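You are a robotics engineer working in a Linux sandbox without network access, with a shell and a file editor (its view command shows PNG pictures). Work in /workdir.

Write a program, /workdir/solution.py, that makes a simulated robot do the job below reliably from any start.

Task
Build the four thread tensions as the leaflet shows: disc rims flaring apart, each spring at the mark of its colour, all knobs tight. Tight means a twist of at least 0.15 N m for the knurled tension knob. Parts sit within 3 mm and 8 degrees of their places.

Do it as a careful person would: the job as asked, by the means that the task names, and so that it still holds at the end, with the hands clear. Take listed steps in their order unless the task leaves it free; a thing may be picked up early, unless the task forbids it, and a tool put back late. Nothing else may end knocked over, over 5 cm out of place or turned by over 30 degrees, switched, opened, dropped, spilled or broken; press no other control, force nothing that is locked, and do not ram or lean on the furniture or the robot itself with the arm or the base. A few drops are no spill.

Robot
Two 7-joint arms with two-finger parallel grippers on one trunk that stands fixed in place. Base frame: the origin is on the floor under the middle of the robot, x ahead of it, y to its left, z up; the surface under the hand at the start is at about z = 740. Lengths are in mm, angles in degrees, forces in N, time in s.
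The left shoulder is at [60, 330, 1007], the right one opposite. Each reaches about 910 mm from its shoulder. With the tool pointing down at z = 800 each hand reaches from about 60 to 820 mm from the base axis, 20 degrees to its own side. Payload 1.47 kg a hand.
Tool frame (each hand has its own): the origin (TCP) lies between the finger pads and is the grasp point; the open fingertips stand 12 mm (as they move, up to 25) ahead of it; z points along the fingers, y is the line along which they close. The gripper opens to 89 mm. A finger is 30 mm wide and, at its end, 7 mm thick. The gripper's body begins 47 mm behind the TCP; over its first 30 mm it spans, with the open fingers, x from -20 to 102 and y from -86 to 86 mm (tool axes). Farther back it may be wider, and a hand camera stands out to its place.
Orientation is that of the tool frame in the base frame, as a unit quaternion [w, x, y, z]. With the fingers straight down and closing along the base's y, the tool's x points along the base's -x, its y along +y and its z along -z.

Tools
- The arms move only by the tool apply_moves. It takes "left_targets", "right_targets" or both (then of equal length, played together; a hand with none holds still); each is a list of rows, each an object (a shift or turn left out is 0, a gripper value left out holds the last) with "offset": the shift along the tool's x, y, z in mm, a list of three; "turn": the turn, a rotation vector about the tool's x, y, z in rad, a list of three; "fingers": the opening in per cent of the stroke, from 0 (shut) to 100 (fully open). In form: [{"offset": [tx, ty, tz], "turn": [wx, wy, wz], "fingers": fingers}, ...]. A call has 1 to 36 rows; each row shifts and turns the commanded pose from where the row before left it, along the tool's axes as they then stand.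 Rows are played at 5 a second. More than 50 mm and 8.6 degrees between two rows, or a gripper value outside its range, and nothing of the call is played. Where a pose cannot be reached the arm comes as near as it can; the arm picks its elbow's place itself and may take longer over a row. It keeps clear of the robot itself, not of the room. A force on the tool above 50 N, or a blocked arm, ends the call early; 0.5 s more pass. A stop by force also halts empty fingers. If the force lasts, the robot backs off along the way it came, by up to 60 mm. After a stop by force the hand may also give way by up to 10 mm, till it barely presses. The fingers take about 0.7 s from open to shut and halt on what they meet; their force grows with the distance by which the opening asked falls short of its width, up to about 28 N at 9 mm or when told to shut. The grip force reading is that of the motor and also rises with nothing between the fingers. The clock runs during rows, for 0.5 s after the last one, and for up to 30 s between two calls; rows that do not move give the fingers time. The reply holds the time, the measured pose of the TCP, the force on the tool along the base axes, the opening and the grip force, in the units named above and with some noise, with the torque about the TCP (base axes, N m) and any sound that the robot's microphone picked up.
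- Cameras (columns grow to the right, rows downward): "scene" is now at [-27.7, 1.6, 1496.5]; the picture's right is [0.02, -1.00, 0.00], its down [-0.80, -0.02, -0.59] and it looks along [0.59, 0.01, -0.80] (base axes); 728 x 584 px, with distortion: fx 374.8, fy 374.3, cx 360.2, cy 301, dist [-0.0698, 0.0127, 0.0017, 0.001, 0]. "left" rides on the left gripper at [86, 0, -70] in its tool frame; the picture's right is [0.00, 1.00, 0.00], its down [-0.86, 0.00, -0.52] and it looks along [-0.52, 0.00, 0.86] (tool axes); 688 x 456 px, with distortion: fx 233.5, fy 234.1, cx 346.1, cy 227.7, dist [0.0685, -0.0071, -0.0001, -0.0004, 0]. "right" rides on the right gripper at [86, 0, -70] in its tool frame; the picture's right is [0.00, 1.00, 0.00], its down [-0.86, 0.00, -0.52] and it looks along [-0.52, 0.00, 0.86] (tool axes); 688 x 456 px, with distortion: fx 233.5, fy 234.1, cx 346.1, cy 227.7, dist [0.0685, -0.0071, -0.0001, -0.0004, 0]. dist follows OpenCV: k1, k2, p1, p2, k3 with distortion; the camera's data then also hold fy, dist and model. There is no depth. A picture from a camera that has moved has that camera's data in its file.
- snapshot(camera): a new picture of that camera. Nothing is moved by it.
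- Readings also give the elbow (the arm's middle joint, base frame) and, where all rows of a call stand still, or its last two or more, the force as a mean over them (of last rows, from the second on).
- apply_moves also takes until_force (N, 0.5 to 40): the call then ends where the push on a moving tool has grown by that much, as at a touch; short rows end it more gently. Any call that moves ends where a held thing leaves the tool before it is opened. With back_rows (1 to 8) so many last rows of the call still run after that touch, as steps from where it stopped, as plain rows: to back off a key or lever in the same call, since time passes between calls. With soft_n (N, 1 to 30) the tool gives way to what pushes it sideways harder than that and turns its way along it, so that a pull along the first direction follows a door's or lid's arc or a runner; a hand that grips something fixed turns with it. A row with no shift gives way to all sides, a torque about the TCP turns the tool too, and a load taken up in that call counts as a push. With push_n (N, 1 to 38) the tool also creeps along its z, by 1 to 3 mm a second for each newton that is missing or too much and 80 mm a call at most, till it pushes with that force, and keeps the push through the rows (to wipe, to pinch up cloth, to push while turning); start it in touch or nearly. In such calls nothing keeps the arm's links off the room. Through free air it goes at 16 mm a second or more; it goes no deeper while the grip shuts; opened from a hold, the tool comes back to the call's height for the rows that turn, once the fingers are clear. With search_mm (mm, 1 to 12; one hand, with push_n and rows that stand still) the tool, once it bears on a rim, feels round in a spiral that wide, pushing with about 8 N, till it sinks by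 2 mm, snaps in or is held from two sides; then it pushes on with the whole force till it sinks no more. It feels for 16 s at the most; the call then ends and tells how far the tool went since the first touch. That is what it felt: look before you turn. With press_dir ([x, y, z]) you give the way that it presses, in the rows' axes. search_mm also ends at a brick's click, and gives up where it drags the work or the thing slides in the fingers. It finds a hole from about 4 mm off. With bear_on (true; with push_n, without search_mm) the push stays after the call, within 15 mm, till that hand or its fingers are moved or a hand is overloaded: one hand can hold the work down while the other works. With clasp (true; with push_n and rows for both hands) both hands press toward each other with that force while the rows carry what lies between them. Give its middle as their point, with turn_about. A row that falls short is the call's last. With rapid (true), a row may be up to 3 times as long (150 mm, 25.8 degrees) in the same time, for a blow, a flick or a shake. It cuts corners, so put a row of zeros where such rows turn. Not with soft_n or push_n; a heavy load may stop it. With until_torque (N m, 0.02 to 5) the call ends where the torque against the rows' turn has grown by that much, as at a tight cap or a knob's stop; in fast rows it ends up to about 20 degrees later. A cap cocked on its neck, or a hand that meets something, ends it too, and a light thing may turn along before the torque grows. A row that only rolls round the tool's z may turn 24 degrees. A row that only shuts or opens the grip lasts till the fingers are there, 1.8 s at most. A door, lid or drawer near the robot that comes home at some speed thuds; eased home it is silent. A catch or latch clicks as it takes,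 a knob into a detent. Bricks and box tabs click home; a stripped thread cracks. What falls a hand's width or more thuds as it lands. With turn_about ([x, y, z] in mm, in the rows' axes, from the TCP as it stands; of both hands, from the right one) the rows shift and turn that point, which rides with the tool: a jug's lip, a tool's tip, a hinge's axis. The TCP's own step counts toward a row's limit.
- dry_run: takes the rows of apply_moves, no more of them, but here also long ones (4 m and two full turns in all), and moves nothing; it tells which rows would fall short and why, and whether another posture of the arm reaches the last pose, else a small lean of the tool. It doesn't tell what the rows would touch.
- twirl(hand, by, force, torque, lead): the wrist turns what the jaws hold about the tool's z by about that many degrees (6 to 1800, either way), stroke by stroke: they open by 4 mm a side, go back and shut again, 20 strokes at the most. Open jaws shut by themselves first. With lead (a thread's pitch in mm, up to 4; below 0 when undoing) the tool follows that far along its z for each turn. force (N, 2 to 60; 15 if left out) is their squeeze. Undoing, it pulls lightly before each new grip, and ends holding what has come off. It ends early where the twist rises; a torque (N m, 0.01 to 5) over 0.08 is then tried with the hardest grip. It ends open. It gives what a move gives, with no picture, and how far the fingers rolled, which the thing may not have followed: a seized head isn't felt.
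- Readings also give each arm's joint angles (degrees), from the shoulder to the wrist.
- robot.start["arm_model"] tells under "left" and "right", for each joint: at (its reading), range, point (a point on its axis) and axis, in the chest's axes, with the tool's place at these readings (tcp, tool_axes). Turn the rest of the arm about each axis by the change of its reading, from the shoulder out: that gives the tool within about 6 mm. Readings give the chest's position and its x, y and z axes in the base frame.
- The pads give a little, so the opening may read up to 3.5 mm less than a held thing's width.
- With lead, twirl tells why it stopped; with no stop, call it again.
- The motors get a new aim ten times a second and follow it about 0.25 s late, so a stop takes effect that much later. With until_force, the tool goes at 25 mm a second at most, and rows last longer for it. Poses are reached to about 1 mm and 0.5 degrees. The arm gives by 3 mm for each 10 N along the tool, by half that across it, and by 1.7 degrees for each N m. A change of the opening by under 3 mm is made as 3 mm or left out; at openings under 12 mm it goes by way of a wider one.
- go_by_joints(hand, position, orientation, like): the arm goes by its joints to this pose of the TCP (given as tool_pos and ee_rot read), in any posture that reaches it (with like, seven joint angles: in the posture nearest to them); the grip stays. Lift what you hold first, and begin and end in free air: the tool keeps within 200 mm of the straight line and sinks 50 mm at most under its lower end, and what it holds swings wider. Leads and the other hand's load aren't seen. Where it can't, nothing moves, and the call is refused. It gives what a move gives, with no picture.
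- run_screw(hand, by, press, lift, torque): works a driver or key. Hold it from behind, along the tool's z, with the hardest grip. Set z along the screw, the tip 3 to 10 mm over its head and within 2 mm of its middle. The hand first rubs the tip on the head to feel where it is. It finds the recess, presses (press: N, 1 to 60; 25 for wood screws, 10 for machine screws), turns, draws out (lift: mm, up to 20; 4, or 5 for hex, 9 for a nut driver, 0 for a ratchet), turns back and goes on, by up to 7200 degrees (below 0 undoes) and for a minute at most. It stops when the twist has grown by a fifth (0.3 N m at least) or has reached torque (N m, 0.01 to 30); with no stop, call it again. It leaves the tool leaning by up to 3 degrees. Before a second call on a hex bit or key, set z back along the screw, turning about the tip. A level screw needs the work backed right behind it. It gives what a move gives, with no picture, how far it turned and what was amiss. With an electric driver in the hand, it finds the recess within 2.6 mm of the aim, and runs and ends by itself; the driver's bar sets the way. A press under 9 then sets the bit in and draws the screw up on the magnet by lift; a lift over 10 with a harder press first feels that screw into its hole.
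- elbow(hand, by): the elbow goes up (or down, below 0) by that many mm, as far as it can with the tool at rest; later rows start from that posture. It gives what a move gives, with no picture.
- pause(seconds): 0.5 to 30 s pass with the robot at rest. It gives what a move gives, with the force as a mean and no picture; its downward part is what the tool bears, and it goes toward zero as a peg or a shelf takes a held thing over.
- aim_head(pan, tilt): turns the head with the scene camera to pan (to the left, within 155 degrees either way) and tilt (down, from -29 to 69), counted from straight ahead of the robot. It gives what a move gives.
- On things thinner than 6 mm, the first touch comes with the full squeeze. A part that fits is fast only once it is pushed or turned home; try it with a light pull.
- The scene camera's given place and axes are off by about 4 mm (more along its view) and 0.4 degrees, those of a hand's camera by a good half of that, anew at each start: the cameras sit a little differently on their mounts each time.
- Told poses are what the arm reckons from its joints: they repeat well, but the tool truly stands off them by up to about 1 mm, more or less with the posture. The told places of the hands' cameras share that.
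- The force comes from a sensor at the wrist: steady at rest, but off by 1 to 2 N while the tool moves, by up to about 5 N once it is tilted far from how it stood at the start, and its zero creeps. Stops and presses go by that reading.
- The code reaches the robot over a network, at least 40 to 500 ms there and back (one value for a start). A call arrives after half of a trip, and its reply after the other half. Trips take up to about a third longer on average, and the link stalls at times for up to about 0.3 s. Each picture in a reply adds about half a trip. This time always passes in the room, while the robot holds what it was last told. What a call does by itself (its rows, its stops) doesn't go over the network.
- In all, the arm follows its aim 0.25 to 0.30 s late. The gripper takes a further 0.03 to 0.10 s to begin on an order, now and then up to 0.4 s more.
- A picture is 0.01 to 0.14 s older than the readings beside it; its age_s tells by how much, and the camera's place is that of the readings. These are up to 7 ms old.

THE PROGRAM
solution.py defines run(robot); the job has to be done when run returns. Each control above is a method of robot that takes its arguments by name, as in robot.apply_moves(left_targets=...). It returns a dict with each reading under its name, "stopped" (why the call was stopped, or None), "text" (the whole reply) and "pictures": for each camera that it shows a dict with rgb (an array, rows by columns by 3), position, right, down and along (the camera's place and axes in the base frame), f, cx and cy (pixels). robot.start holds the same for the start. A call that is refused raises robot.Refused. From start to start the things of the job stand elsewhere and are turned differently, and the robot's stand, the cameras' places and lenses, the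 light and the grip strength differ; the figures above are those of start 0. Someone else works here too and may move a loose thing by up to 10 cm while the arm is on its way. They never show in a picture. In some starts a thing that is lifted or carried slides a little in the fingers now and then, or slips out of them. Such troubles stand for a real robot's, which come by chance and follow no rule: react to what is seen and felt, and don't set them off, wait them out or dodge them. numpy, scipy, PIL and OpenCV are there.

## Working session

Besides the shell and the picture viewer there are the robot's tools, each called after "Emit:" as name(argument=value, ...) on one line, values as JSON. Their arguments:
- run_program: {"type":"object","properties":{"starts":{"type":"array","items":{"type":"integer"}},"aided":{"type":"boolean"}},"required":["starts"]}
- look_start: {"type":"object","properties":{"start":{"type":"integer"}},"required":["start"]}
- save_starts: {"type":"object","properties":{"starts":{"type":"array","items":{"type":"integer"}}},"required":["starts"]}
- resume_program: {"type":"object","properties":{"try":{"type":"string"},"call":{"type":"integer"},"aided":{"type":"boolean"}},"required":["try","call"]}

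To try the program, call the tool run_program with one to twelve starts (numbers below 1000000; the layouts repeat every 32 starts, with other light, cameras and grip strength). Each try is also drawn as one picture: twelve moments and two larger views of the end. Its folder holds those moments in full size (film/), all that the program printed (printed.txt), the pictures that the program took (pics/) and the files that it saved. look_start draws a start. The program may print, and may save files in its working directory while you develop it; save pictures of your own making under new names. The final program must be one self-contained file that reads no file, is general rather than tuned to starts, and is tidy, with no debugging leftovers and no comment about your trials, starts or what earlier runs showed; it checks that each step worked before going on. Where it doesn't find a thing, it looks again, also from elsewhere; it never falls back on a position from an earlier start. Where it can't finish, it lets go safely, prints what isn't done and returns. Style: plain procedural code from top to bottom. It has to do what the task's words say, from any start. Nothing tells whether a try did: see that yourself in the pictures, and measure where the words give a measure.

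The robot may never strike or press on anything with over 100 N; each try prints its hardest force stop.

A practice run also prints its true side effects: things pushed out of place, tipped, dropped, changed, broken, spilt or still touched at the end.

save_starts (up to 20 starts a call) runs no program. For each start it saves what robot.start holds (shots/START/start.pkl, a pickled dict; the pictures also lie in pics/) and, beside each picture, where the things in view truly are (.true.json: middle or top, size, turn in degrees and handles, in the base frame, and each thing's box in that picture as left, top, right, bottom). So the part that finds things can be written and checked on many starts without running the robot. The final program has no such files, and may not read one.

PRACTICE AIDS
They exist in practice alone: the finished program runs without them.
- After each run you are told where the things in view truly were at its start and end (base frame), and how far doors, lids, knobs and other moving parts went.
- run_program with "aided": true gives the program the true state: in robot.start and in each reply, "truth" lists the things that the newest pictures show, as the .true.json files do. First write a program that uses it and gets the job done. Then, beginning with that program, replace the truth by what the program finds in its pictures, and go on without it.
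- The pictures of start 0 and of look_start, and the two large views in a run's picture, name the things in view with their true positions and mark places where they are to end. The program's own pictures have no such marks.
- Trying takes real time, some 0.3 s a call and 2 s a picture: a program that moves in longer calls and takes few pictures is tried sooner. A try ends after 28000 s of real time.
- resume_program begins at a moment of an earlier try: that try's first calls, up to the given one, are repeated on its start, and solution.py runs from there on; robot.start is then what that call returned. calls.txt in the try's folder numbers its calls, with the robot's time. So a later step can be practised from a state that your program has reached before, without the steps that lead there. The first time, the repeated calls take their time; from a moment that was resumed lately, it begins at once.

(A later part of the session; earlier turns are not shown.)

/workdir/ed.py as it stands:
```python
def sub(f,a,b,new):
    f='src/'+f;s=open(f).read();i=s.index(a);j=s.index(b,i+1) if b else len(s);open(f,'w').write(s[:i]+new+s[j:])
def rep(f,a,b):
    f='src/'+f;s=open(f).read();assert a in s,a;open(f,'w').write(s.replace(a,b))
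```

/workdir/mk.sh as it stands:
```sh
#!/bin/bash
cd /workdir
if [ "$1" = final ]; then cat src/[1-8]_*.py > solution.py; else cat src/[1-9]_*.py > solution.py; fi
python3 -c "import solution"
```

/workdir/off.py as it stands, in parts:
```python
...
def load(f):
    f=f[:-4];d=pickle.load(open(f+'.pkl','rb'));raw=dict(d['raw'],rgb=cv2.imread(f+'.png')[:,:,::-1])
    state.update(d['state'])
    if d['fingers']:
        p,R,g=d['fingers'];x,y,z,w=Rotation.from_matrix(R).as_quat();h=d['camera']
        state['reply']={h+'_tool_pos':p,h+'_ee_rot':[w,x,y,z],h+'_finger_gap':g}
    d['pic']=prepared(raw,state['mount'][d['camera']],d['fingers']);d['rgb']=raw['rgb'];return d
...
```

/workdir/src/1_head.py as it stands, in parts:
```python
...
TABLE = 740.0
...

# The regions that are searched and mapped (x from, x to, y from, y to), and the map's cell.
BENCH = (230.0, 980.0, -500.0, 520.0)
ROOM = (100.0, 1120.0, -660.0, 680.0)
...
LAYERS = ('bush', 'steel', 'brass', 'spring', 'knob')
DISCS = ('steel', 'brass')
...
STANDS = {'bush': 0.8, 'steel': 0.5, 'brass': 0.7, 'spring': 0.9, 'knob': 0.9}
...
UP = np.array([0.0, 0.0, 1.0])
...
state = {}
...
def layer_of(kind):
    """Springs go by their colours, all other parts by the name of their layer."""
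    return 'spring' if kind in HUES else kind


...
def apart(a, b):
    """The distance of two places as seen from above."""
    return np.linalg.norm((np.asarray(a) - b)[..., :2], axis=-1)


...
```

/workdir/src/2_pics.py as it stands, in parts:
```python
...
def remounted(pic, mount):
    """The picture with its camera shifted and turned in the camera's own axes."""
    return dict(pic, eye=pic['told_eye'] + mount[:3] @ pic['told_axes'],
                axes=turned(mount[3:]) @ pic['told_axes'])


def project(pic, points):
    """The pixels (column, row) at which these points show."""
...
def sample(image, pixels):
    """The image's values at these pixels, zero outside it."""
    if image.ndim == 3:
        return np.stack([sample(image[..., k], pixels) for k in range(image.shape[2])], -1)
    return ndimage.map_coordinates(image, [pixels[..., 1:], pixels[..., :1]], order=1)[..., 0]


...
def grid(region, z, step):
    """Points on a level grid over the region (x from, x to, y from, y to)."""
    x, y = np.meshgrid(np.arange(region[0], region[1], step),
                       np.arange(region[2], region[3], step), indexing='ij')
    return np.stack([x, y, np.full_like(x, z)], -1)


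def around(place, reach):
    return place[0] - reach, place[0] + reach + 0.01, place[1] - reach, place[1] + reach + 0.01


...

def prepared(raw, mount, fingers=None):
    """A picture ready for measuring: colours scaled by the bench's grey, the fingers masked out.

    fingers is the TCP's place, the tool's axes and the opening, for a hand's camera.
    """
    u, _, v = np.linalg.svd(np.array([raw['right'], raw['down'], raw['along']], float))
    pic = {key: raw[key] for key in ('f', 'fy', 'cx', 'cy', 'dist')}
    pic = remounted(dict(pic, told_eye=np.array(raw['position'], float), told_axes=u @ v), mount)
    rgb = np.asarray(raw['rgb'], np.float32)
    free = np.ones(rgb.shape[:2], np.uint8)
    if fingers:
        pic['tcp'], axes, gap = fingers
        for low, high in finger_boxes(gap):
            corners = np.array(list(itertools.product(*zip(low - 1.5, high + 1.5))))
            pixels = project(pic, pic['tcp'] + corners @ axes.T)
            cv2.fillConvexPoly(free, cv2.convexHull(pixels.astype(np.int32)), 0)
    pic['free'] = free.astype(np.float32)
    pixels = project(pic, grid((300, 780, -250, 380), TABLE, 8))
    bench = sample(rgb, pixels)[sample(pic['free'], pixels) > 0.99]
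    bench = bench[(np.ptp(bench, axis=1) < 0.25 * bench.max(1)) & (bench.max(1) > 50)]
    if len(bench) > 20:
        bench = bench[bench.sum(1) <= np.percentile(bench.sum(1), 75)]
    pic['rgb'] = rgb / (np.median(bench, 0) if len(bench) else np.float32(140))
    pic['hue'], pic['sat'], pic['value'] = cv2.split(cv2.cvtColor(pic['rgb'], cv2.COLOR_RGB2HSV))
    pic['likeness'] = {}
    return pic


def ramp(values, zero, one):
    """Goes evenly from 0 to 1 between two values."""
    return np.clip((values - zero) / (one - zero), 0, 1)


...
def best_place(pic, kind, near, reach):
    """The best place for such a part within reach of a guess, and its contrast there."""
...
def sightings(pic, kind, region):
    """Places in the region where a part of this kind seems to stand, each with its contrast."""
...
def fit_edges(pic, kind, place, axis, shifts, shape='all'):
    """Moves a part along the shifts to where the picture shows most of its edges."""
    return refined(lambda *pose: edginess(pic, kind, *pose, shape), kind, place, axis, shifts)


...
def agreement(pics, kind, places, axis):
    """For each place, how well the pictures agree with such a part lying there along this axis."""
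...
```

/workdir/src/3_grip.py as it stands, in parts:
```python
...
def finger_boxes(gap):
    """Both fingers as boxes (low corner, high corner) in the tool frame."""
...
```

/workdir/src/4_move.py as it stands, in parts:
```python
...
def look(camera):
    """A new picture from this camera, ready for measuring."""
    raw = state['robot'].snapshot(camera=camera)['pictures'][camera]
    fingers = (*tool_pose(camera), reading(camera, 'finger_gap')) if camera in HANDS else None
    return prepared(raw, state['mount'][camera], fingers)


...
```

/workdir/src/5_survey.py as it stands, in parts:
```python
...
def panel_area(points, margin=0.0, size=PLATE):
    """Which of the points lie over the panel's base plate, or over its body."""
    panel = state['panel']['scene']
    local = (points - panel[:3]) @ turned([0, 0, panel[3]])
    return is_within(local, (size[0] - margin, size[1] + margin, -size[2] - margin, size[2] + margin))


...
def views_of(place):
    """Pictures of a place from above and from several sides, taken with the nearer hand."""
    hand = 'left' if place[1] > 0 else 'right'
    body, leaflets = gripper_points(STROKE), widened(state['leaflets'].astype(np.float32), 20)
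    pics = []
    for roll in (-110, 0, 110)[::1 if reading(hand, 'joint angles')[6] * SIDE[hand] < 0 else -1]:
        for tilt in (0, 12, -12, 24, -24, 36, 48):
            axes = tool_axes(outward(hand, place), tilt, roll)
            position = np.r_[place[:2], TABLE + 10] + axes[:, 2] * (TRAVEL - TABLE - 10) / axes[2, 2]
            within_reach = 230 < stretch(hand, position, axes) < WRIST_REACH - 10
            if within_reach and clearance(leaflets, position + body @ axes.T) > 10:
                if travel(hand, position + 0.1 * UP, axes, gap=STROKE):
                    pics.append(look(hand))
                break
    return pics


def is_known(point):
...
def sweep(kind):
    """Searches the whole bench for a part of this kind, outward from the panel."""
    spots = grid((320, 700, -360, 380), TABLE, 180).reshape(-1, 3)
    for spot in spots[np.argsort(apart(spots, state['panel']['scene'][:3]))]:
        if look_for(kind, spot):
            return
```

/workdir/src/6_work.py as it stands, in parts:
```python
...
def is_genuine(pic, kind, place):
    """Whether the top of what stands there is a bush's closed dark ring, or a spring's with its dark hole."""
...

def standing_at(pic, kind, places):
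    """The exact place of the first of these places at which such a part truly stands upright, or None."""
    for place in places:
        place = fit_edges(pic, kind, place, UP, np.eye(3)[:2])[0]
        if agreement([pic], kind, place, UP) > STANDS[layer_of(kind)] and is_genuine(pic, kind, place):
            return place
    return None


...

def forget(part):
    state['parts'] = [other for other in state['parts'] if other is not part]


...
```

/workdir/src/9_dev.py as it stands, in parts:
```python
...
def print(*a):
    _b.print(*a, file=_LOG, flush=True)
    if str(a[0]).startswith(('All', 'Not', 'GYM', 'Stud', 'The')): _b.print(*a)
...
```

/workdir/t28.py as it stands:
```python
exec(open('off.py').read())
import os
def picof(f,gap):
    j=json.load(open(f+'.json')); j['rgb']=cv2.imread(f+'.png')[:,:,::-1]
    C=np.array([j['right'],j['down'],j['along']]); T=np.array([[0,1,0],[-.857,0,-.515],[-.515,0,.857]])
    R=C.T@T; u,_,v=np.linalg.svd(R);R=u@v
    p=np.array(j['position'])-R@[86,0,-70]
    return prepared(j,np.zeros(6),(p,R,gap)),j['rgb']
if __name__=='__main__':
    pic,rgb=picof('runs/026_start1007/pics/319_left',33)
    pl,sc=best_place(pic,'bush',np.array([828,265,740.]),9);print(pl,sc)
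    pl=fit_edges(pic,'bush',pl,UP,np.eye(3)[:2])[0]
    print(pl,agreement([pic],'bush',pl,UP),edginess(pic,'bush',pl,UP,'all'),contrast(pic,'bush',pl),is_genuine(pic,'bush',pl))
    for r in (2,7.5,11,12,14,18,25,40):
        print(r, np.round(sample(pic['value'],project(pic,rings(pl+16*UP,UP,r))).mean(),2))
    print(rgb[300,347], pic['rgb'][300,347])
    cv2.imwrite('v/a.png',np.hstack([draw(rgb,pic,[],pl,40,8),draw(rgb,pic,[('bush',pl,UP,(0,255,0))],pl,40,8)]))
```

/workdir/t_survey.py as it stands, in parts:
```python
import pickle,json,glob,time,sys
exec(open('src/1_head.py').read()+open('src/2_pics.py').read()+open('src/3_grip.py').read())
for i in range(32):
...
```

```bash
cd /workdir; cp -r src src_bak_026; cat > e.py <<'E'
exec(open('ed.py').read())
sub('2_pics.py','def prepared(raw','def ramp(', '''def lit(pic, region):
    """The picture with its colours scaled by the grey that the bench shows in this region."""
    pixels = project(pic, grid(region, TABLE, 8))
    bench = sample(pic['raw'], pixels)[sample(pic['free'], pixels) > 0.99]
    bench = bench[(np.ptp(bench, axis=1) < 0.25 * bench.max(1)) & (bench.max(1) > 50)]
    if len(bench) > 20:
        bench = bench[bench.sum(1) <= np.percentile(bench.sum(1), 75)]
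    rgb = pic['raw'] / (np.median(bench, 0) if len(bench) else np.float32(140))
    hue, sat, value = cv2.split(cv2.cvtColor(rgb, cv2.COLOR_RGB2HSV))
    return dict(pic, rgb=rgb, hue=hue, sat=sat, value=value, likeness={})


def prepared(raw, mount, fingers=None):
    """A picture ready for measuring: colours scaled by the bench's grey, the fingers masked out.

    fingers is the TCP's place, the tool's axes and the opening, for a hand's camera.
    """
    u, _, v = np.linalg.svd(np.array([raw['right'], raw['down'], raw['along']], float))
    pic = {key: raw[key] for key in ('f', 'fy', 'cx', 'cy', 'dist')}
    pic = remounted(dict(pic, told_eye=np.array(raw['position'], float), told_axes=u @ v), mount)
    pic['raw'] = np.asarray(raw['rgb'], np.float32)
    free = np.ones(pic['raw'].shape[:2], np.uint8)
    if fingers:
        pic['tcp'], axes, gap = fingers
        for low, high in finger_boxes(gap):
            corners = np.array(list(itertools.product(*zip(low - 1.5, high + 1.5))))
            pixels = project(pic, pic['tcp'] + corners @ axes.T)
            cv2.fillConvexPoly(free, cv2.convexHull(pixels.astype(np.int32)), 0)
    pic['free'] = free.astype(np.float32)
    return lit(pic, WORKPLACE)


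''')
rep('1_head.py','''# The regions that are searched and mapped (x from, x to, y from, y to), and the map's cell.
''','''# The regions that are worked in, searched and mapped (x from, x to, y from, y to), and the map's cell.
WORKPLACE = (300.0, 780.0, -250.0, 380.0)
''')
E
cat ed.py; python3 e.py; sed -n 1,200p src/2_pics.py | grep -n "def " | head -14
cat > t30.py <<'E'
exec(open('off.py').read())
from multiprocessing import Pool
def sc(pic,kind,near):
    pl=best_place(pic,kind,near,9)[0];pl=fit_edges(pic,kind,pl,UP,np.eye(3)[:2])[0]
    return float(agreement([pic],kind,pl,UP)),bool(is_genuine(pic,kind,pl)),pl
def one(f):
    try: d=load(f)
    except Exception as e: return None
    part=d['loc'].get('part')
    if not part: return None
    kind=part['kind'];pic=d['pic']
    T=[t for t in d['truth'] if 'centre' in t and (kind if kind in DISCS else layer_of(kind)) in t['name'] and apart(np.array(t['centre']),part['place'])<10]
    if not d['truth']: return None
    return f,kind,bool(T) and T[0]['tilt']<5,part['place'],sc(pic,kind,part['place']),sc(lit(pic,around(part['place'],50)),kind,part['place']),T and T[0]['centre']
fs=sorted(glob.glob('runs/01[3-9]_*/p*close*.png')+glob.glob('runs/020_*/p*close*.png'))
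print(len(fs))
with Pool(2) as P: R=[r for r in P.map(one,fs) if r]
pickle.dump(R,open('cl2.pkl','wb'))
for L in LAYERS:
    for tr in (True,False):
        v=np.array([[r[4][0],r[5][0],max(r[4][0],r[5][0])] for r in R if layer_of(r[1])==L and r[2]==tr])
        if len(v): print(L,tr,len(v),STANDS[L],np.round(np.percentile(v,[0,2,10,50,90,100],axis=0).T,2).tolist())
for r in R:
    S=STANDS[layer_of(r[1])];a=r[4][0]>S and r[4][1];b=r[5][0]>S and r[5][1]
    if a!=r[2] or b!=r[2]: print(r[0],r[2],np.round(r[3]),np.round(r[4][0],2),r[4][1],np.round(r[5][0],2),r[5][1])
E
time python3 t30.py
```

```text
def sub(f,a,b,new):
    f='src/'+f;s=open(f).read();i=s.index(a);j=s.index(b,i+1) if b else len(s);open(f,'w').write(s[:i]+new+s[j:])
def rep(f,a,b):
    f='src/'+f;s=open(f).read();assert a in s,a;open(f,'w').write(s.replace(a,b))
5:def remounted(pic, mount):
11:def project(pic, points):
23:def sample(image, pixels):
30:def pixel_size(pic, point):
34:def grid(region, z, step):
41:def around(place, reach):
45:def is_within(points, region):
49:def lit(pic, region):
61:def prepared(raw, mount, fingers=None):
81:def ramp(values, zero, one):
86:def likeness(pic, kind):
106:def pixel_normals(pic, points, normals, tangents):
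115:def edges_along(pic, lines):
134:def on_panel(panel, points):
989
bush True 174 0.8 [[0.89, 1.0, 1.15, 1.34, 1.46, 1.57], [1.15, 1.3, 1.35, 1.47, 1.58, 1.69], [1.15, 1.3, 1.35, 1.47, 1.58, 1.69]]
bush False 29 0.8 [[-0.05, -0.05, -0.03, 0.3, 0.88, 1.27], [-0.05, -0.05, -0.02, 0.34, 0.92, 1.34], [-0.05, -0.05, -0.02, 0.34, 0.92, 1.34]]
steel True 162 0.5 [[0.63, 0.66, 0.71, 0.81, 0.9, 1.01], [0.64, 0.67, 0.75, 0.87, 0.97, 1.03], [0.64, 0.67, 0.75, 0.87, 0.97, 1.03]]
steel False 10 0.5 [[0.17, 0.17, 0.18, 0.4, 0.59, 0.6], [0.19, 0.2, 0.21, 0.44, 0.59, 0.6], [0.19, 0.2, 0.21, 0.46, 0.6, 0.6]]
brass True 160 0.7 [[0.95, 0.99, 1.16, 1.47, 1.65, 1.76], [0.91, 0.98, 1.22, 1.56, 1.75, 1.85], [0.95, 1.05, 1.24, 1.57, 1.75, 1.85]]
spring True 176 0.9 [[1.05, 1.21, 1.37, 1.49, 1.62, 1.69], [1.1, 1.25, 1.4, 1.53, 1.65, 1.73], [1.1, 1.25, 1.4, 1.53, 1.65, 1.73]]
spring False 43 0.9 [[0.01, 0.06, 0.6, 0.67, 0.83, 1.58], [0.01, 0.06, 0.62, 0.69, 0.86, 1.64], [0.01, 0.06, 0.62, 0.69, 0.86, 1.64]]
knob True 4 0.9 [[1.4, 1.41, 1.41, 1.44, 1.53, 1.57], [1.25, 1.26, 1.31, 1.48, 1.54, 1.56], [1.44, 1.44, 1.44, 1.48, 1.55, 1.57]]
knob False 231 0.9 [[-1.92, 1.12, 1.31, 1.47, 1.57, 1.65], [-1.04, 0.98, 1.25, 1.45, 1.58, 1.65], [-1.04, 1.12, 1.31, 1.48, 1.59, 1.65]]
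runs/013_start10/p033_close_look_knob.png False [ 532. -224.  740.] 1.53 True 1.5 True
runs/013_start10/p086_close_look_knob.png False [ 624. -284.  740.] 1.52 True 1.52 True
runs/013_start10/p089_close_look_knob.png False [ 586. -190.  740.] 1.53 True 1.49 True
runs/013_start10/p092_close_look_knob.png False [ 464. -266.  740.] 1.46 True 1.4 True
runs/013_start11/p033_close_look_knob.png False [ 448. -316.  740.] 1.52 True 1.55 True
runs/013_start11/p076_close_look_knob.png False [ 490. -237.  740.] 1.54 True 1.51 True
runs/013_start11/p080_close_look_knob.png False [ 426. -344.  740.] 1.51 True 1.56 True
runs/013_start11/p083_close_look_knob.png False [ 741. -342.  740.] 1.54 True 1.53 True
runs/013_start12/p031_close_look_knob.png False [ 440. -163.  740.] 1.3 True 1.26 True
runs/013_start13/p042_close_look_knob.png False [ 500. -200.  740.] 1.53 True 1.6 True
runs/013_start13/p088_close_look_knob.png False [ 556. -305.  740.] 1.56 True 1.64 True
runs/013_start13/p091_close_look_knob.png False [ 424. -202.  740.] 1.59 True 1.64 True
runs/013_start13/p094_close_look_knob.png False [ 616. -253.  740.] 1.5 True 1.61 True
runs/013_start2/p036_close_look_knob.png False [ 296. -220.  740.] 1.46 True 1.47 True
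runs/013_start2/p037_close_look_knob.png False [ 303. -221.  740.] 1.46 True 1.46 True
runs/013_start2/p085_close_look_knob.png False [344. -94. 740.] 1.45 True 1.45 True
runs/013_start2/p088_close_look_knob.png False [ 448. -231.  740.] 1.47 True 1.44 True
runs/013_start2/p091_close_look_knob.png False [ 543. -252.  740.] 1.46 True 1.43 True
runs/013_start3/p034_close_look_knob.png False [ 408. -204.  740.] 1.59 True 1.58 True
runs/013_start3/p076_close_look_knob.png False [ 612. -279.  740.] 1.41 True 1.41 True
runs/013_start3/p079_close_look_knob.png False [ 489. -198.  740.] 1.42 True 1.32 True
runs/013_start3/p082_close_look_knob.png False [ 672. -254.  740.] 1.45 True 1.4 True
runs/013_start5/p032_close_look_knob.png False [ 468. -223.  740.] 1.53 True 1.55 True
runs/013_start5/p074_close_look_knob.png False [ 514. -300.  740.] 1.53 True 1.55 True
runs/013_start5/p077_close_look_knob.png False [ 468. -336.  740.] 1.55 True 1.53 True
runs/013_start5/p080_close_look_knob.png False [ 672. -314.  740.] 1.55 True 1.55 True
runs/013_start6/p035_close_look_knob.png False [ 462. -354.  740.] 1.42 True 1.56 True
runs/013_start6/p074_close_look_knob.png False [ 522. -328.  740.] 1.43 True 1.52 True
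runs/013_start6/p077_close_look_knob.png False [ 419. -190.  740.] 1.55 True 1.55 True
runs/013_start6/p080_close_look_knob.png False [ 343. -296.  740.] 1.46 True 1.52 True
runs/013_start7/p035_close_look_knob.png False [ 466. -139.  740.] 1.4 True 1.4 True
runs/013_start7/p090_close_look_knob.png False [ 499. -272.  740.] 1.44 True 1.52 True
runs/013_start7/p093_close_look_knob.png False [ 616. -187.  740.] 1.5 True 1.46 True
runs/013_start7/p096_close_look_knob.png False [ 659. -257.  740.] 1.47 True 1.47 True
runs/013_start8/p045_close_look_knob.png False [ 396. -163.  740.] 1.58 True 1.58 True
runs/013_start8/p093_close_look_knob.png False [310. -42. 740.] 1.57 True 1.56 True
runs/013_start8/p096_close_look_knob.png False [ 509. -220.  740.] 1.59 True 1.6 True
runs/013_start8/p099_close_look_knob.png False [440. -69. 740.] 1.6 True 1.6 True
runs/013_start9/p031_close_look_knob.png False [ 572. -334.  740.] 1.49 True 1.54 True
runs/013_start9/p076_close_look_knob.png False [ 372. -308.  740.] 1.55 True 1.62 True
runs/013_start9/p079_close_look_knob.png False [ 421. -378.  740.] 1.58 True 1.59 True
runs/013_start9/p082_close_look_knob.png False [ 634. -291.  740.] 1.57 True 1.56 True
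runs/014_start0/p037_close_look_knob.png False [ 350. -202.  740.] 1.57 True 1.57 True
runs/014_start0/p091_close_look_knob.png False [ 434. -181.  740.] 1.55 True 1.54 True
runs/014_start0/p095_close_look_knob.png False [ 574. -212.  740.] 1.51 True 1.5 True
runs/014_start0/p099_close_look_knob.png False [ 609. -136.  740.] 1.54 True 1.52 True
runs/014_start0/p100_close_look_knob.png False [ 608. -133.  740.] 1.56 True 1.57 True
runs/014_start1/p035_close_look_knob.png False [ 491. -134.  740.] 1.48 True 1.45 True
runs/014_start1/p036_close_look_knob.png False [ 495. -135.  740.] 1.5 True 1.46 True
runs/014_start1/p089_close_look_knob.png False [ 502. -235.  740.] 1.39 True 1.35 True
runs/014_start1/p090_close_look_knob.png False [ 507. -236.  740.] 1.49 True 1.46 True
runs/014_start1/p094_close_look_knob.png False [498. -36. 740.] 1.37 True 1.29 True
runs/014_start1/p095_close_look_knob.png False [502. -36. 740.] 1.47 True 1.43 True
runs/014_start1/p099_close_look_knob.png False [ 555. -201.  740.] 1.4 True 1.36 True
runs/014_start1/p100_close_look_knob.png False [ 559. -201.  740.] 1.48 True 1.44 True
runs/014_start2/p035_close_look_knob.png False [ 296. -220.  740.] 1.39 True 1.39 True
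runs/014_start2/p036_close_look_knob.png False [ 303. -221.  740.] 1.45 True 1.44 True
runs/014_start2/p090_close_look_knob.png False [344. -94. 740.] 1.4 True 1.39 True
runs/014_start2/p091_close_look_knob.png False [349. -95. 740.] 1.44 True 1.42 True
runs/014_start2/p095_close_look_knob.png False [ 448. -231.  740.] 1.39 True 1.36 True
runs/014_start2/p096_close_look_knob.png False [ 451. -230.  740.] 1.46 True 1.44 True
runs/014_start2/p100_close_look_knob.png False [ 543. -251.  740.] 1.34 True 1.27 True
runs/014_start2/p101_close_look_knob.png False [ 545. -249.  740.] 1.44 True 1.36 True
runs/014_start3/p040_close_look_knob.png False [ 408. -205.  740.] 1.58 True 1.58 True
runs/014_start3/p092_close_look_knob.png False [ 612. -279.  740.] 1.43 True 1.42 True
runs/014_start3/p096_close_look_knob.png False [ 490. -198.  740.] 1.39 True 1.29 True
runs/014_start3/p100_close_look_knob.png False [ 673. -254.  740.] 1.36 True 1.31 True
runs/014_start3/p101_close_look_knob.png False [ 674. -255.  740.] 1.45 True 1.42 True
runs/015_start14/p039_close_look_knob.png False [ 486. -352.  740.] 1.25 True 1.15 True
runs/015_start14/p040_close_look_knob.png False [ 486. -351.  740.] 1.27 True 1.24 True
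runs/015_start14/p079_close_look_knob.png False [ 368. -182.  740.] 1.56 True 1.56 True
runs/015_start14/p080_close_look_knob.png False [ 370. -182.  740.] 1.63 True 1.63 True
runs/015_start14/p083_close_look_knob.png False [ 364. -284.  740.] 1.53 True 1.53 True
runs/015_start14/p084_close_look_knob.png False [ 366. -285.  740.] 1.64 True 1.64 True
runs/015_start14/p087_close_look_knob.png False [ 510. -298.  740.] 1.24 True 1.13 True
runs/015_start14/p088_close_look_knob.png False [ 512. -298.  740.] 1.36 True 1.26 True
runs/015_start15/p033_close_look_knob.png False [ 440. -170.  740.] 1.39 True 1.32 True
runs/015_start15/p034_close_look_knob.png False [ 440. -171.  740.] 1.46 True 1.41 True
runs/015_start15/p083_close_look_knob.png False [ 475. -275.  740.] 1.55 True 1.54 True
runs/015_start15/p084_close_look_knob.png False [ 475. -274.  740.] 1.61 True 1.63 True
runs/015_start15/p087_close_look_knob.png False [ 531. -196.  740.] 1.56 True 1.56 True
runs/015_start15/p088_close_look_knob.png False [ 532. -195.  740.] 1.62 True 1.62 True
runs/015_start15/p091_close_look_knob.png False [ 536. -264.  740.] 1.57 True 1.57 True
runs/015_start15/p092_close_look_knob.png False [ 535. -263.  740.] 1.59 True 1.61 True
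runs/015_start16/p031_close_look_knob.png False [ 446. -323.  740.] 1.48 True 1.5 True
runs/015_start16/p075_close_look_knob.png False [ 518. -407.  740.] 1.38 True 1.45 True
runs/015_start16/p078_close_look_knob.png False [ 541. -342.  740.] 1.46 True 1.46 True
runs/015_start16/p081_close_look_knob.png False [ 400. -202.  740.] 1.54 True 1.53 True
runs/015_start17/p033_close_look_knob.png False [ 456. -172.  740.] 1.36 True 1.29 True
runs/015_start17/p034_close_look_knob.png False [ 457. -173.  740.] 1.44 True 1.39 True
runs/015_start17/p083_close_look_knob.png False [ 506. -216.  740.] 1.43 True 1.42 True
runs/015_start17/p085_close_look_knob.png False [ 519. -270.  740.] 1.49 True 1.48 True
runs/015_start17/p088_close_look_knob.png False [ 479. -276.  740.] 1.48 True 1.46 True
runs/015_start17/p089_close_look_knob.png False [ 482. -277.  740.] 1.56 True 1.57 True
runs/015_start17/p092_close_look_knob.png False [ 622. -266.  740.] 1.39 True 1.34 True
runs/015_start17/p093_close_look_knob.png False [ 625. -268.  740.] 1.48 True 1.43 True
runs/015_start18/p031_close_look_knob.png False [ 529. -352.  740.] 1.42 True 0.79 True
runs/015_start18/p032_close_look_knob.png False [ 531. -351.  740.] 1.52 True 1.25 True
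runs/015_start18/p074_close_look_knob.png False [ 699. -327.  740.] 1.43 True 1.39 True
runs/015_start18/p075_close_look_knob.png False [ 701. -325.  740.] 1.5 True 1.44 True
runs/015_start18/p078_close_look_knob.png False [ 605. -260.  740.] 1.41 True 1.37 True
runs/015_start18/p079_close_look_knob.png False [ 607. -258.  740.] 1.51 True 1.45 True
runs/015_start18/p082_close_look_knob.png False [ 723. -256.  740.] 1.41 True 1.37 True
runs/015_start18/p083_close_look_knob.png False [ 725. -255.  740.] 1.47 True 1.42 True
runs/015_start19/p032_close_look_knob.png False [ 460. -253.  740.] 1.46 True 1.41 True
runs/015_start19/p033_close_look_knob.png False [ 463. -249.  740.] 1.46 True 1.49 True
runs/015_start19/p075_close_look_knob.png False [ 403. -304.  740.] 1.46 True 1.47 True
runs/015_start19/p076_close_look_knob.png False [ 404. -300.  740.] 1.48 True 1.56 True
runs/015_start19/p079_close_look_knob.png False [ 564. -268.  740.] 1.43 True 1.42 True
runs/015_start19/p080_close_look_knob.png False [ 562. -265.  740.] 1.47 True 1.48 True
runs/015_start19/p083_close_look_knob.png False [ 719. -276.  740.] 1.39 True 1.25 True
runs/015_start19/p084_close_look_knob.png False [ 714. -274.  740.] 1.51 True 1.49 True
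runs/015_start20/p031_close_look_knob.png False [ 456. -263.  740.] 1.49 True 1.5 True
runs/015_start20/p072_close_look_knob.png False [ 528. -324.  740.] 1.47 True 1.48 True
runs/015_start20/p075_close_look_knob.png False [ 508. -225.  740.] 1.4 True 1.35 True
runs/015_start20/p076_close_look_knob.png False [ 511. -225.  740.] 1.48 True 1.44 True
runs/015_start20/p079_close_look_knob.png False [ 584. -295.  740.] 1.41 True 1.38 True
runs/015_start20/p080_close_look_knob.png False [ 587. -294.  740.] 1.49 True 1.45 True
runs/015_start21/p033_close_look_knob.png False [312. -95. 740.] 1.53 True 1.53 True
runs/015_start21/p034_close_look_knob.png False [315. -94. 740.] 1.62 True 1.62 True
runs/015_start21/p077_close_look_knob.png False [ 380. -170.  740.] 1.55 True 1.55 True
runs/015_start21/p078_close_look_knob.png False [ 383. -170.  740.] 1.6 True 1.6 True
runs/015_start21/p081_close_look_knob.png False [ 474. -206.  740.] 1.33 True 1.28 True
runs/015_start21/p082_close_look_knob.png False [ 478. -208.  740.] 1.44 True 1.4 True
runs/015_start21/p085_close_look_knob.png False [ 682. -204.  740.] 1.28 True 1.23 True
runs/015_start21/p086_close_look_knob.png False [ 687. -207.  740.] 1.39 True 1.34 True
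runs/015_start22/p031_close_look_knob.png False [ 412. -210.  740.] 1.33 True 1.3 True
runs/015_start22/p076_close_look_knob.png False [ 655. -356.  740.] 1.39 True 1.39 True
runs/015_start22/p080_close_look_knob.png False [ 645. -304.  740.] 1.43 True 1.4 True
runs/015_start22/p081_close_look_knob.png False [ 649. -305.  740.] 1.44 True 1.48 True
runs/015_start23/p031_close_look_knob.png False [ 488. -288.  740.] 1.49 True 1.54 True
runs/015_start23/p073_close_look_knob.png False [ 628. -243.  740.] 1.41 True 1.34 True
runs/015_start23/p074_close_look_knob.png False [ 628. -244.  740.] 1.49 True 1.45 True
runs/015_start23/p077_close_look_knob.png False [ 478. -183.  740.] 1.51 True 1.48 True
runs/015_start23/p081_close_look_knob.png False [ 732. -254.  740.] 1.49 True 1.43 True
runs/015_start24/p037_close_look_knob.png False [ 391. -135.  740.] 1.13 True 1.11 True
runs/015_start24/p093_close_look_knob.png False [ 678. -269.  740.] 1.43 True 1.4 True
runs/015_start24/p094_close_look_knob.png False [ 680. -273.  740.] 1.53 True 1.49 True
runs/015_start24/p100_close_look_knob.png False [ 623. -158.  740.] 1.32 True 1.18 True
runs/015_start24/p101_close_look_knob.png False [ 625. -161.  740.] 1.41 True 1.26 True
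runs/015_start25/p033_close_look_knob.png False [ 374. -138.  740.] 1.6 True 1.6 True
runs/015_start25/p074_close_look_knob.png False [ 536. -168.  740.] 1.47 True 1.41 True
runs/015_start25/p075_close_look_knob.png False [ 535. -167.  740.] 1.54 True 1.52 True
runs/015_start25/p078_close_look_knob.png False [ 442. -229.  740.] 1.59 True 1.6 True
runs/015_start25/p081_close_look_knob.png False [ 734. -198.  740.] 1.44 True 1.39 True
runs/015_start25/p082_close_look_knob.png False [ 733. -198.  740.] 1.51 True 1.45 True
runs/015_start25/p085_close_look_knob.png False [ 662. -220.  740.] 1.44 True 1.39 True
runs/015_start25/p086_close_look_knob.png False [ 662. -219.  740.] 1.52 True 1.5 True
runs/018_start26/p053_close_look_yellow.png False [615.  38. 740.] 1.58 True 1.64 True
runs/018_start26/p073_close_look_yellow.png False [420. -43. 740.] 1.53 True 1.54 True
runs/018_start26/p076_close_look_knob.png False [ 438. -222.  740.] 1.3 True 1.23 True
runs/018_start26/p095_close_look_knob.png False [414. -60. 740.] 1.49 True 1.47 True
runs/018_start27/p091_close_look_knob.png False [410. -68. 740.] 1.39 True 1.38 True
runs/018_start27/p110_close_look_knob.png False [406.  14. 740.] 1.38 True 1.38 True
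runs/018_start28/p032_close_look_bush.png False [420. -29. 740.] 1.27 True 1.34 True
runs/018_start28/p095_close_look_knob.png False [ 418. -209.  740.] 1.2 True 1.17 True
runs/018_start28/p096_close_look_knob.png False [ 422. -208.  740.] 1.28 True 1.26 True
runs/018_start28/p121_close_look_knob.png False [417. -59. 740.] 1.29 True 1.25 True
runs/019_start29/p083_close_look_knob.png False [ 420. -214.  740.] 1.48 True 1.46 True
runs/019_start29/p084_close_look_knob.png False [ 421. -213.  740.] 1.52 True 1.5 True
runs/019_start30/p069_close_look_knob.png False [ 376. -156.  740.] 1.45 True 1.42 True
runs/019_start31/p063_close_look_knob.png False [ 364. -121.  740.] 1.3 True 1.29 True
runs/019_start31/p097_close_look_bush.png False [774. 444. 740.] 0.93 True 1.08 True
runs/019_start31/p163_close_look_steel.png False [ 704. -146.  776.] 0.59 True 0.53 True
runs/019_start31/p164_close_look_steel.png False [ 713. -138.  776.] 0.49 True 0.59 True
runs/019_start31/p167_close_look_steel.png False [ 704. -146.  776.] 0.6 True 0.54 True
runs/019_start31/p168_close_look_steel.png False [ 713. -138.  776.] 0.49 True 0.6 True
runs/019_start31/p170_close_look_steel.png False [ 707. -138.  776.] 0.56 True 0.55 True
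runs/020_start14/p041_close_look_knob.png False [ 367. -182.  740.] 1.56 True 1.56 True
runs/020_start14/p042_close_look_knob.png False [ 369. -182.  740.] 1.65 True 1.65 True
runs/020_start14/p082_close_look_knob.png False [ 364. -286.  740.] 1.56 True 1.56 True
runs/020_start14/p083_close_look_knob.png False [ 366. -285.  740.] 1.64 True 1.63 True
runs/020_start14/p086_close_look_knob.png False [ 486. -352.  740.] 1.21 True 1.11 True
runs/020_start14/p087_close_look_knob.png False [ 487. -351.  740.] 1.34 True 1.29 True
runs/020_start14/p090_close_look_knob.png False [ 510. -299.  740.] 1.24 True 1.12 True
runs/020_start14/p091_close_look_knob.png False [ 512. -298.  740.] 1.34 True 1.27 True
runs/020_start22/p032_close_look_knob.png False [ 412. -210.  740.] 1.32 True 1.27 True
runs/020_start22/p075_close_look_knob.png False [ 482. -346.  740.] 1.44 True 1.47 True
runs/020_start22/p076_close_look_knob.png False [ 485. -348.  740.] 1.41 True 1.53 True
runs/020_start22/p085_close_look_knob.png False [ 655. -356.  740.] 1.39 True 1.39 True
runs/020_start22/p086_close_look_knob.png False [ 659. -357.  740.] 1.44 True 1.46 True
runs/020_start22/p089_close_look_knob.png False [ 645. -304.  740.] 1.42 True 1.4 True
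runs/020_start22/p090_close_look_knob.png False [ 648. -305.  740.] 1.47 True 1.49 True
runs/020_start23/p031_close_look_knob.png False [ 488. -288.  740.] 1.48 True 1.53 True
runs/020_start23/p077_close_look_knob.png False [ 628. -243.  740.] 1.42 True 1.34 True
runs/020_start23/p078_close_look_knob.png False [ 628. -243.  740.] 1.48 True 1.45 True
runs/020_start23/p081_close_look_knob.png False [ 478. -183.  740.] 1.47 True 1.5 True
runs/020_start23/p084_close_look_knob.png False [ 732. -254.  740.] 1.47 True 1.41 True
runs/020_start24/p045_close_look_knob.png False [ 391. -135.  740.] 1.12 True 1.1 True
runs/020_start24/p046_close_look_knob.png False [ 549. -178.  740.] 1.53 True 1.52 True
runs/020_start24/p089_close_look_knob.png False [ 678. -269.  740.] 1.44 True 1.4 True
runs/020_start24/p090_close_look_knob.png False [ 680. -273.  740.] 1.54 True 1.49 True
runs/020_start24/p093_close_look_knob.png False [ 623. -158.  740.] 1.31 True 1.14 True
runs/020_start24/p094_close_look_knob.png False [ 625. -161.  740.] 1.33 True 1.1 True
runs/020_start26/p033_close_look_knob.png False [ 438. -222.  740.] 1.3 True 1.25 True
runs/020_start26/p073_close_look_knob.png False [ 544. -314.  740.] 1.36 True 1.33 True
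runs/020_start26/p074_close_look_knob.png False [ 546. -314.  740.] 1.43 True 1.41 True
runs/020_start26/p077_close_look_knob.png False [ 456. -271.  740.] 1.34 True 1.28 True
runs/020_start26/p078_close_look_knob.png False [ 458. -271.  740.] 1.42 True 1.4 True
runs/020_start26/p081_close_look_knob.png False [ 632. -307.  740.] 1.35 True 1.31 True
runs/020_start26/p082_close_look_knob.png False [ 633. -307.  740.] 1.43 True 1.39 True
runs/020_start27/p031_close_look_knob.png False [410. -68. 740.] 1.39 True 1.39 True
runs/020_start27/p080_close_look_knob.png False [ 520. -260.  740.] 1.38 True 1.33 True
runs/020_start27/p081_close_look_knob.png False [ 521. -259.  740.] 1.49 True 1.46 True
runs/020_start27/p084_close_look_knob.png False [ 567. -208.  740.] 1.41 True 1.34 True
runs/020_start27/p085_close_look_knob.png False [ 568. -208.  740.] 1.48 True 1.43 True
runs/020_start27/p088_close_look_knob.png False [ 640. -164.  740.] 1.33 True 1.2 True
runs/020_start27/p089_close_look_knob.png False [ 640. -164.  740.] 1.36 True 1.21 True
runs/020_start28/p036_close_look_knob.png False [ 379. -134.  740.] 1.18 True 1.14 True
runs/020_start28/p037_close_look_knob.png False [ 383. -133.  740.] 1.25 True 1.23 True
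runs/020_start28/p090_close_look_knob.png False [ 419. -210.  740.] 1.19 True 1.17 True
runs/020_start28/p091_close_look_knob.png False [ 422. -209.  740.] 1.26 True 1.25 True
runs/020_start28/p094_close_look_knob.png False [ 538. -204.  740.] 1.48 True 1.47 True
runs/020_start28/p095_close_look_knob.png False [ 541. -203.  740.] 1.58 True 1.54 True
runs/020_start28/p098_close_look_knob.png False [ 731. -140.  740.] 1.41 True 1.38 True
runs/020_start28/p099_close_look_knob.png False [ 731. -139.  740.] 1.5 True 1.49 True
runs/020_start29/p032_close_look_knob.png False [ 420. -214.  740.] 1.49 True 1.46 True
runs/020_start29/p033_close_look_knob.png False [ 421. -213.  740.] 1.54 True 1.51 True
runs/020_start29/p074_close_look_knob.png False [ 526. -356.  740.] 1.51 True 1.51 True
runs/020_start29/p075_close_look_knob.png False [ 528. -357.  740.] 1.53 True 1.58 True
runs/020_start29/p078_close_look_knob.png False [ 619. -300.  740.] 1.51 True 1.47 True
runs/020_start29/p079_close_look_knob.png False [ 621. -302.  740.] 1.59 True 1.6 True
runs/020_start29/p082_close_look_knob.png False [ 479. -388.  740.] 1.56 True 1.56 True
runs/020_start29/p083_close_look_knob.png False [ 481. -387.  740.] 1.59 True 1.61 True
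runs/020_start30/p031_close_look_knob.png False [ 376. -156.  740.] 1.46 True 1.43 True
runs/020_start30/p072_close_look_knob.png False [ 490. -282.  740.] 1.49 True 1.55 True
runs/020_start30/p075_close_look_knob.png False [ 393. -254.  740.] 1.46 True 1.41 True
runs/020_start30/p078_close_look_knob.png False [ 648. -316.  740.] 1.46 True 1.44 True
runs/020_start30/p079_close_look_knob.png False [ 651. -315.  740.] 1.51 True 1.55 True
runs/020_start31/p035_close_look_knob.png False [ 364. -121.  740.] 1.31 True 1.29 True
runs/020_start31/p083_close_look_knob.png False [ 528. -254.  740.] 1.52 True 1.47 True
runs/020_start31/p084_close_look_knob.png False [ 530. -252.  740.] 1.57 True 1.54 True
runs/020_start31/p087_close_look_knob.png False [ 638. -266.  740.] 1.49 True 1.39 True
runs/020_start31/p088_close_look_knob.png False [ 638. -263.  740.] 1.6 True 1.63 True
runs/020_start31/p091_close_look_knob.png False [ 496. -317.  740.] 1.52 True 1.51 True
runs/020_start31/p092_close_look_knob.png False [ 499. -314.  740.] 1.6 True 1.59 True
real	0m36.609s
user	1m4.675s
sys	0m3.524s
```

```bash
cd /workdir; cat > e.py <<'E'
exec(open('ed.py').read())
sub('6_work.py','def standing_at(','def forget(', '''def likely_places(pic, part):
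    """Where the part may stand, the likeliest first. The picture comes with each, also as lit by the bench there."""
    kind, views = part['kind'], (pic, lit(pic, around(part['place'], 50)))
    others = [other['place'] for other in state['parts'] if other is not part and other['kind'] == kind]
    for view in views:
        yield view, best_place(view, kind, part['place'], 9)[0]
    for view in views:
        for place, _ in sightings(view, kind, around(part['place'], 115)):
            if not panel_area(place) and all(apart(place, other) > 15 for other in others):
                yield view, place


def close_look(hand, part):
    """Looks for the part round about where it was and notes its place. Tells whether it stands there."""
    kind = part['kind']
    for pic, place in likely_places(look(hand), part):
        place = fit_edges(pic, kind, place, UP, np.eye(3)[:2])[0]
        if agreement([pic], kind, place, UP) > STANDS[layer_of(kind)] and is_genuine(pic, kind, place):
            part.update(place=place, score=1.0)
            return True
    return False


''')
rep('5_survey.py','''                break
    return pics
''','''                break
    return [lit(pic, around(place, 100)) for pic in pics] if place[0] > WORKPLACE[1] else pics
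''')
rep('5_survey.py','grid((320, 700, -360, 380), TABLE, 180)','grid((320, 880, -360, 380), TABLE, 180)')
E
python3 e.py; cat > t31.py <<'E'
exec(open('off.py').read())
from multiprocessing import Pool
def one(f):
    try: d=load(f)
    except Exception as e: return []
    pic=d['pic'];out=[]
    for t in d['truth']:
        if 'centre' not in t or t.get('tilt',0)>5: continue
        if 'bush' in t['name'] and t['centre'][2]<750:
            pl=np.r_[t['centre'][:2],740.]
            out.append((f,pl,best_place(pic,'bush',pl,9)[1],best_place(lit(pic,around(pl,50)),'bush',pl,9)[1],max([s for p,s in sightings(pic,'bush',around(pl,60)) if apart(p,pl)<12],default=0)))
    return out
fs=sorted(glob.glob('runs/01[3-9]_*/p*survey*.png')+glob.glob('runs/020_*/p*survey*.png'))
print(len(fs))
with Pool(2) as P: R=sum(P.map(one,fs),[])
print(len(R))
for r in sorted(R,key=lambda r:r[4])[:14]: print(r[0],np.round(r[1]),np.round(r[2:],2))
print(sorted({(r[0].split('/')[1][4:],int(r[1][0]),int(r[1][1])) for r in R if r[1][0]>760}))
E
time python3 t31.py
```

```text
93
198
runs/013_start12/p018_survey_scene.png [507. 242. 740.] [0.97 0.98 0.  ]
runs/013_start12/p018_survey_scene.png [603.  60. 740.] [1.   0.99 0.  ]
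runs/013_start12/p018_survey_scene.png [438. 374. 740.] [0.96 0.97 0.  ]
runs/013_start2/p018_survey_scene.png [648. 189. 740.] [0.56 0.56 0.  ]
runs/013_start2/p018_survey_scene.png [574. 259. 740.] [0.74 0.74 0.  ]
runs/013_start4/p018_survey_scene.png [721. 419. 740.] [0.92 0.94 0.  ]
runs/013_start9/p018_survey_scene.png [709. 257. 740.] [0.4 0.4 0. ]
runs/013_start9/p018_survey_scene.png [577. 122. 740.] [0.72 0.73 0.  ]
runs/013_start9/p018_survey_scene.png [785. 198. 740.] [0.37 0.38 0.  ]
runs/014_start2/p018_survey_scene.png [648. 189. 740.] [0.59 0.6  0.  ]
runs/014_start2/p018_survey_scene.png [574. 259. 740.] [0.76 0.75 0.  ]
runs/015_start19/p018_survey_scene.png [708.  98. 740.] [0.76 0.73 0.  ]
runs/015_start19/p018_survey_scene.png [ 465. -120.  740.] [0.97 0.97 0.  ]
runs/015_start20/p018_survey_scene.png [427. 168. 740.] [0.81 0.82 0.  ]
[('start1', 764, 165), ('start11', 774, -6), ('start15', 828, 265), ('start16', 769, 15), ('start23', 792, 137), ('start26', 763, 168), ('start30', 810, 262), ('start31', 773, 253), ('start9', 785, 198)]
real	0m4.230s
user	0m5.601s
sys	0m1.413s
```

```bash
cd /workdir; sed -i 's/pl,9)/pl,18)/g; s/apart(p,pl)<12/apart(p,pl)<24/' t31.py; python3 t31.py; grep -h "survey" runs/020_start30/log.txt runs/019_start30/log.txt | cut -c1-900 | grep -o "bush([0-9,-]*)[0-9.]*" | tr '\n' ' '
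```

```text
93
198
runs/013_start7/p056_survey_scene.png [648.  96. 740.] [0.4  0.4  0.34]
runs/013_start7/p060_survey_scene.png [648.  96. 740.] [0.41 0.41 0.37]
runs/013_start7/p058_survey_scene.png [648.  96. 740.] [0.4  0.4  0.39]
runs/013_start7/p052_survey_scene.png [648.  96. 740.] [0.41 0.41 0.4 ]
runs/013_start7/p054_survey_scene.png [648.  96. 740.] [0.41 0.41 0.4 ]
runs/013_start7/p018_survey_scene.png [648.  96. 740.] [0.64 0.65 0.6 ]
runs/018_start28/p018_survey_scene.png [626. 202. 740.] [0.79 0.84 0.79]
runs/015_start15/p018_survey_scene.png [593. 199. 740.] [0.81 0.87 0.81]
runs/020_start28/p018_survey_scene.png [626. 202. 740.] [0.81 0.87 0.81]
runs/015_start17/p018_survey_scene.png [536. 215. 740.] [0.83 0.85 0.83]
runs/015_start15/p048_survey_scene.png [828. 265. 740.] [0.87 0.85 0.87]
runs/015_start17/p018_survey_scene.png [375.   5. 740.] [0.87 0.88 0.87]
runs/013_start7/p018_survey_scene.png [675. 187. 740.] [0.87 0.9  0.87]
runs/015_start15/p018_survey_scene.png [420. 213. 740.] [0.87 0.88 0.87]
[('start1', 764, 165), ('start11', 774, -6), ('start15', 828, 265), ('start16', 769, 15), ('start23', 792, 137), ('start26', 763, 168), ('start30', 810, 262), ('start31', 773, 253), ('start9', 785, 198)]
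bush(412,-100)0.97 bush(812,265)0.92 bush(668,251)0.92 bush(736,81)0.90 bush(528,402)0.56 bush(628,422)0.54 bush(628,474)0.45 bush(550,524)0.42 bush(412,-100)0.97 bush(812,264)0.93 bush(668,251)0.93 bush(736,82)0.93 bush(528,403)0.59 bush(628,423)0.54 bush(630,506)0.50 bush(628,472)0.45 bush(550,524)0.44 bush(550,482)0.42 bush(828,350)0.75 bush(550,480)0.42 bush(828,350)0.74 
```

```bash
cd /workdir; cat > t32.py <<'E'
exec(open('t28.py').read().split("if __name__")[0])
pic,rgb=picof('runs/026_start1007/pics/319_left',33)
look=lambda h: pic
part={'kind':'bush','place':np.array([828,265,740.])}
state.update(parts=[part],panel={'scene':np.array([520,50,758,0.])})
print(close_look('left',part),part,agreement([lit(pic,around(part['place'],50))],'bush',part['place'],UP))
E
python3 t32.py; ./mk.sh final; python3 -m pyflakes solution.py 2>&1 | head; awk 'length>120' solution.py | wc -l
```

```text
True {'kind': 'bush', 'place': array([830.85878296, 266.2196167 , 740.        ]), 'score': 1.0} 1.2020038
python3.13: No module named pyflakes
0
```

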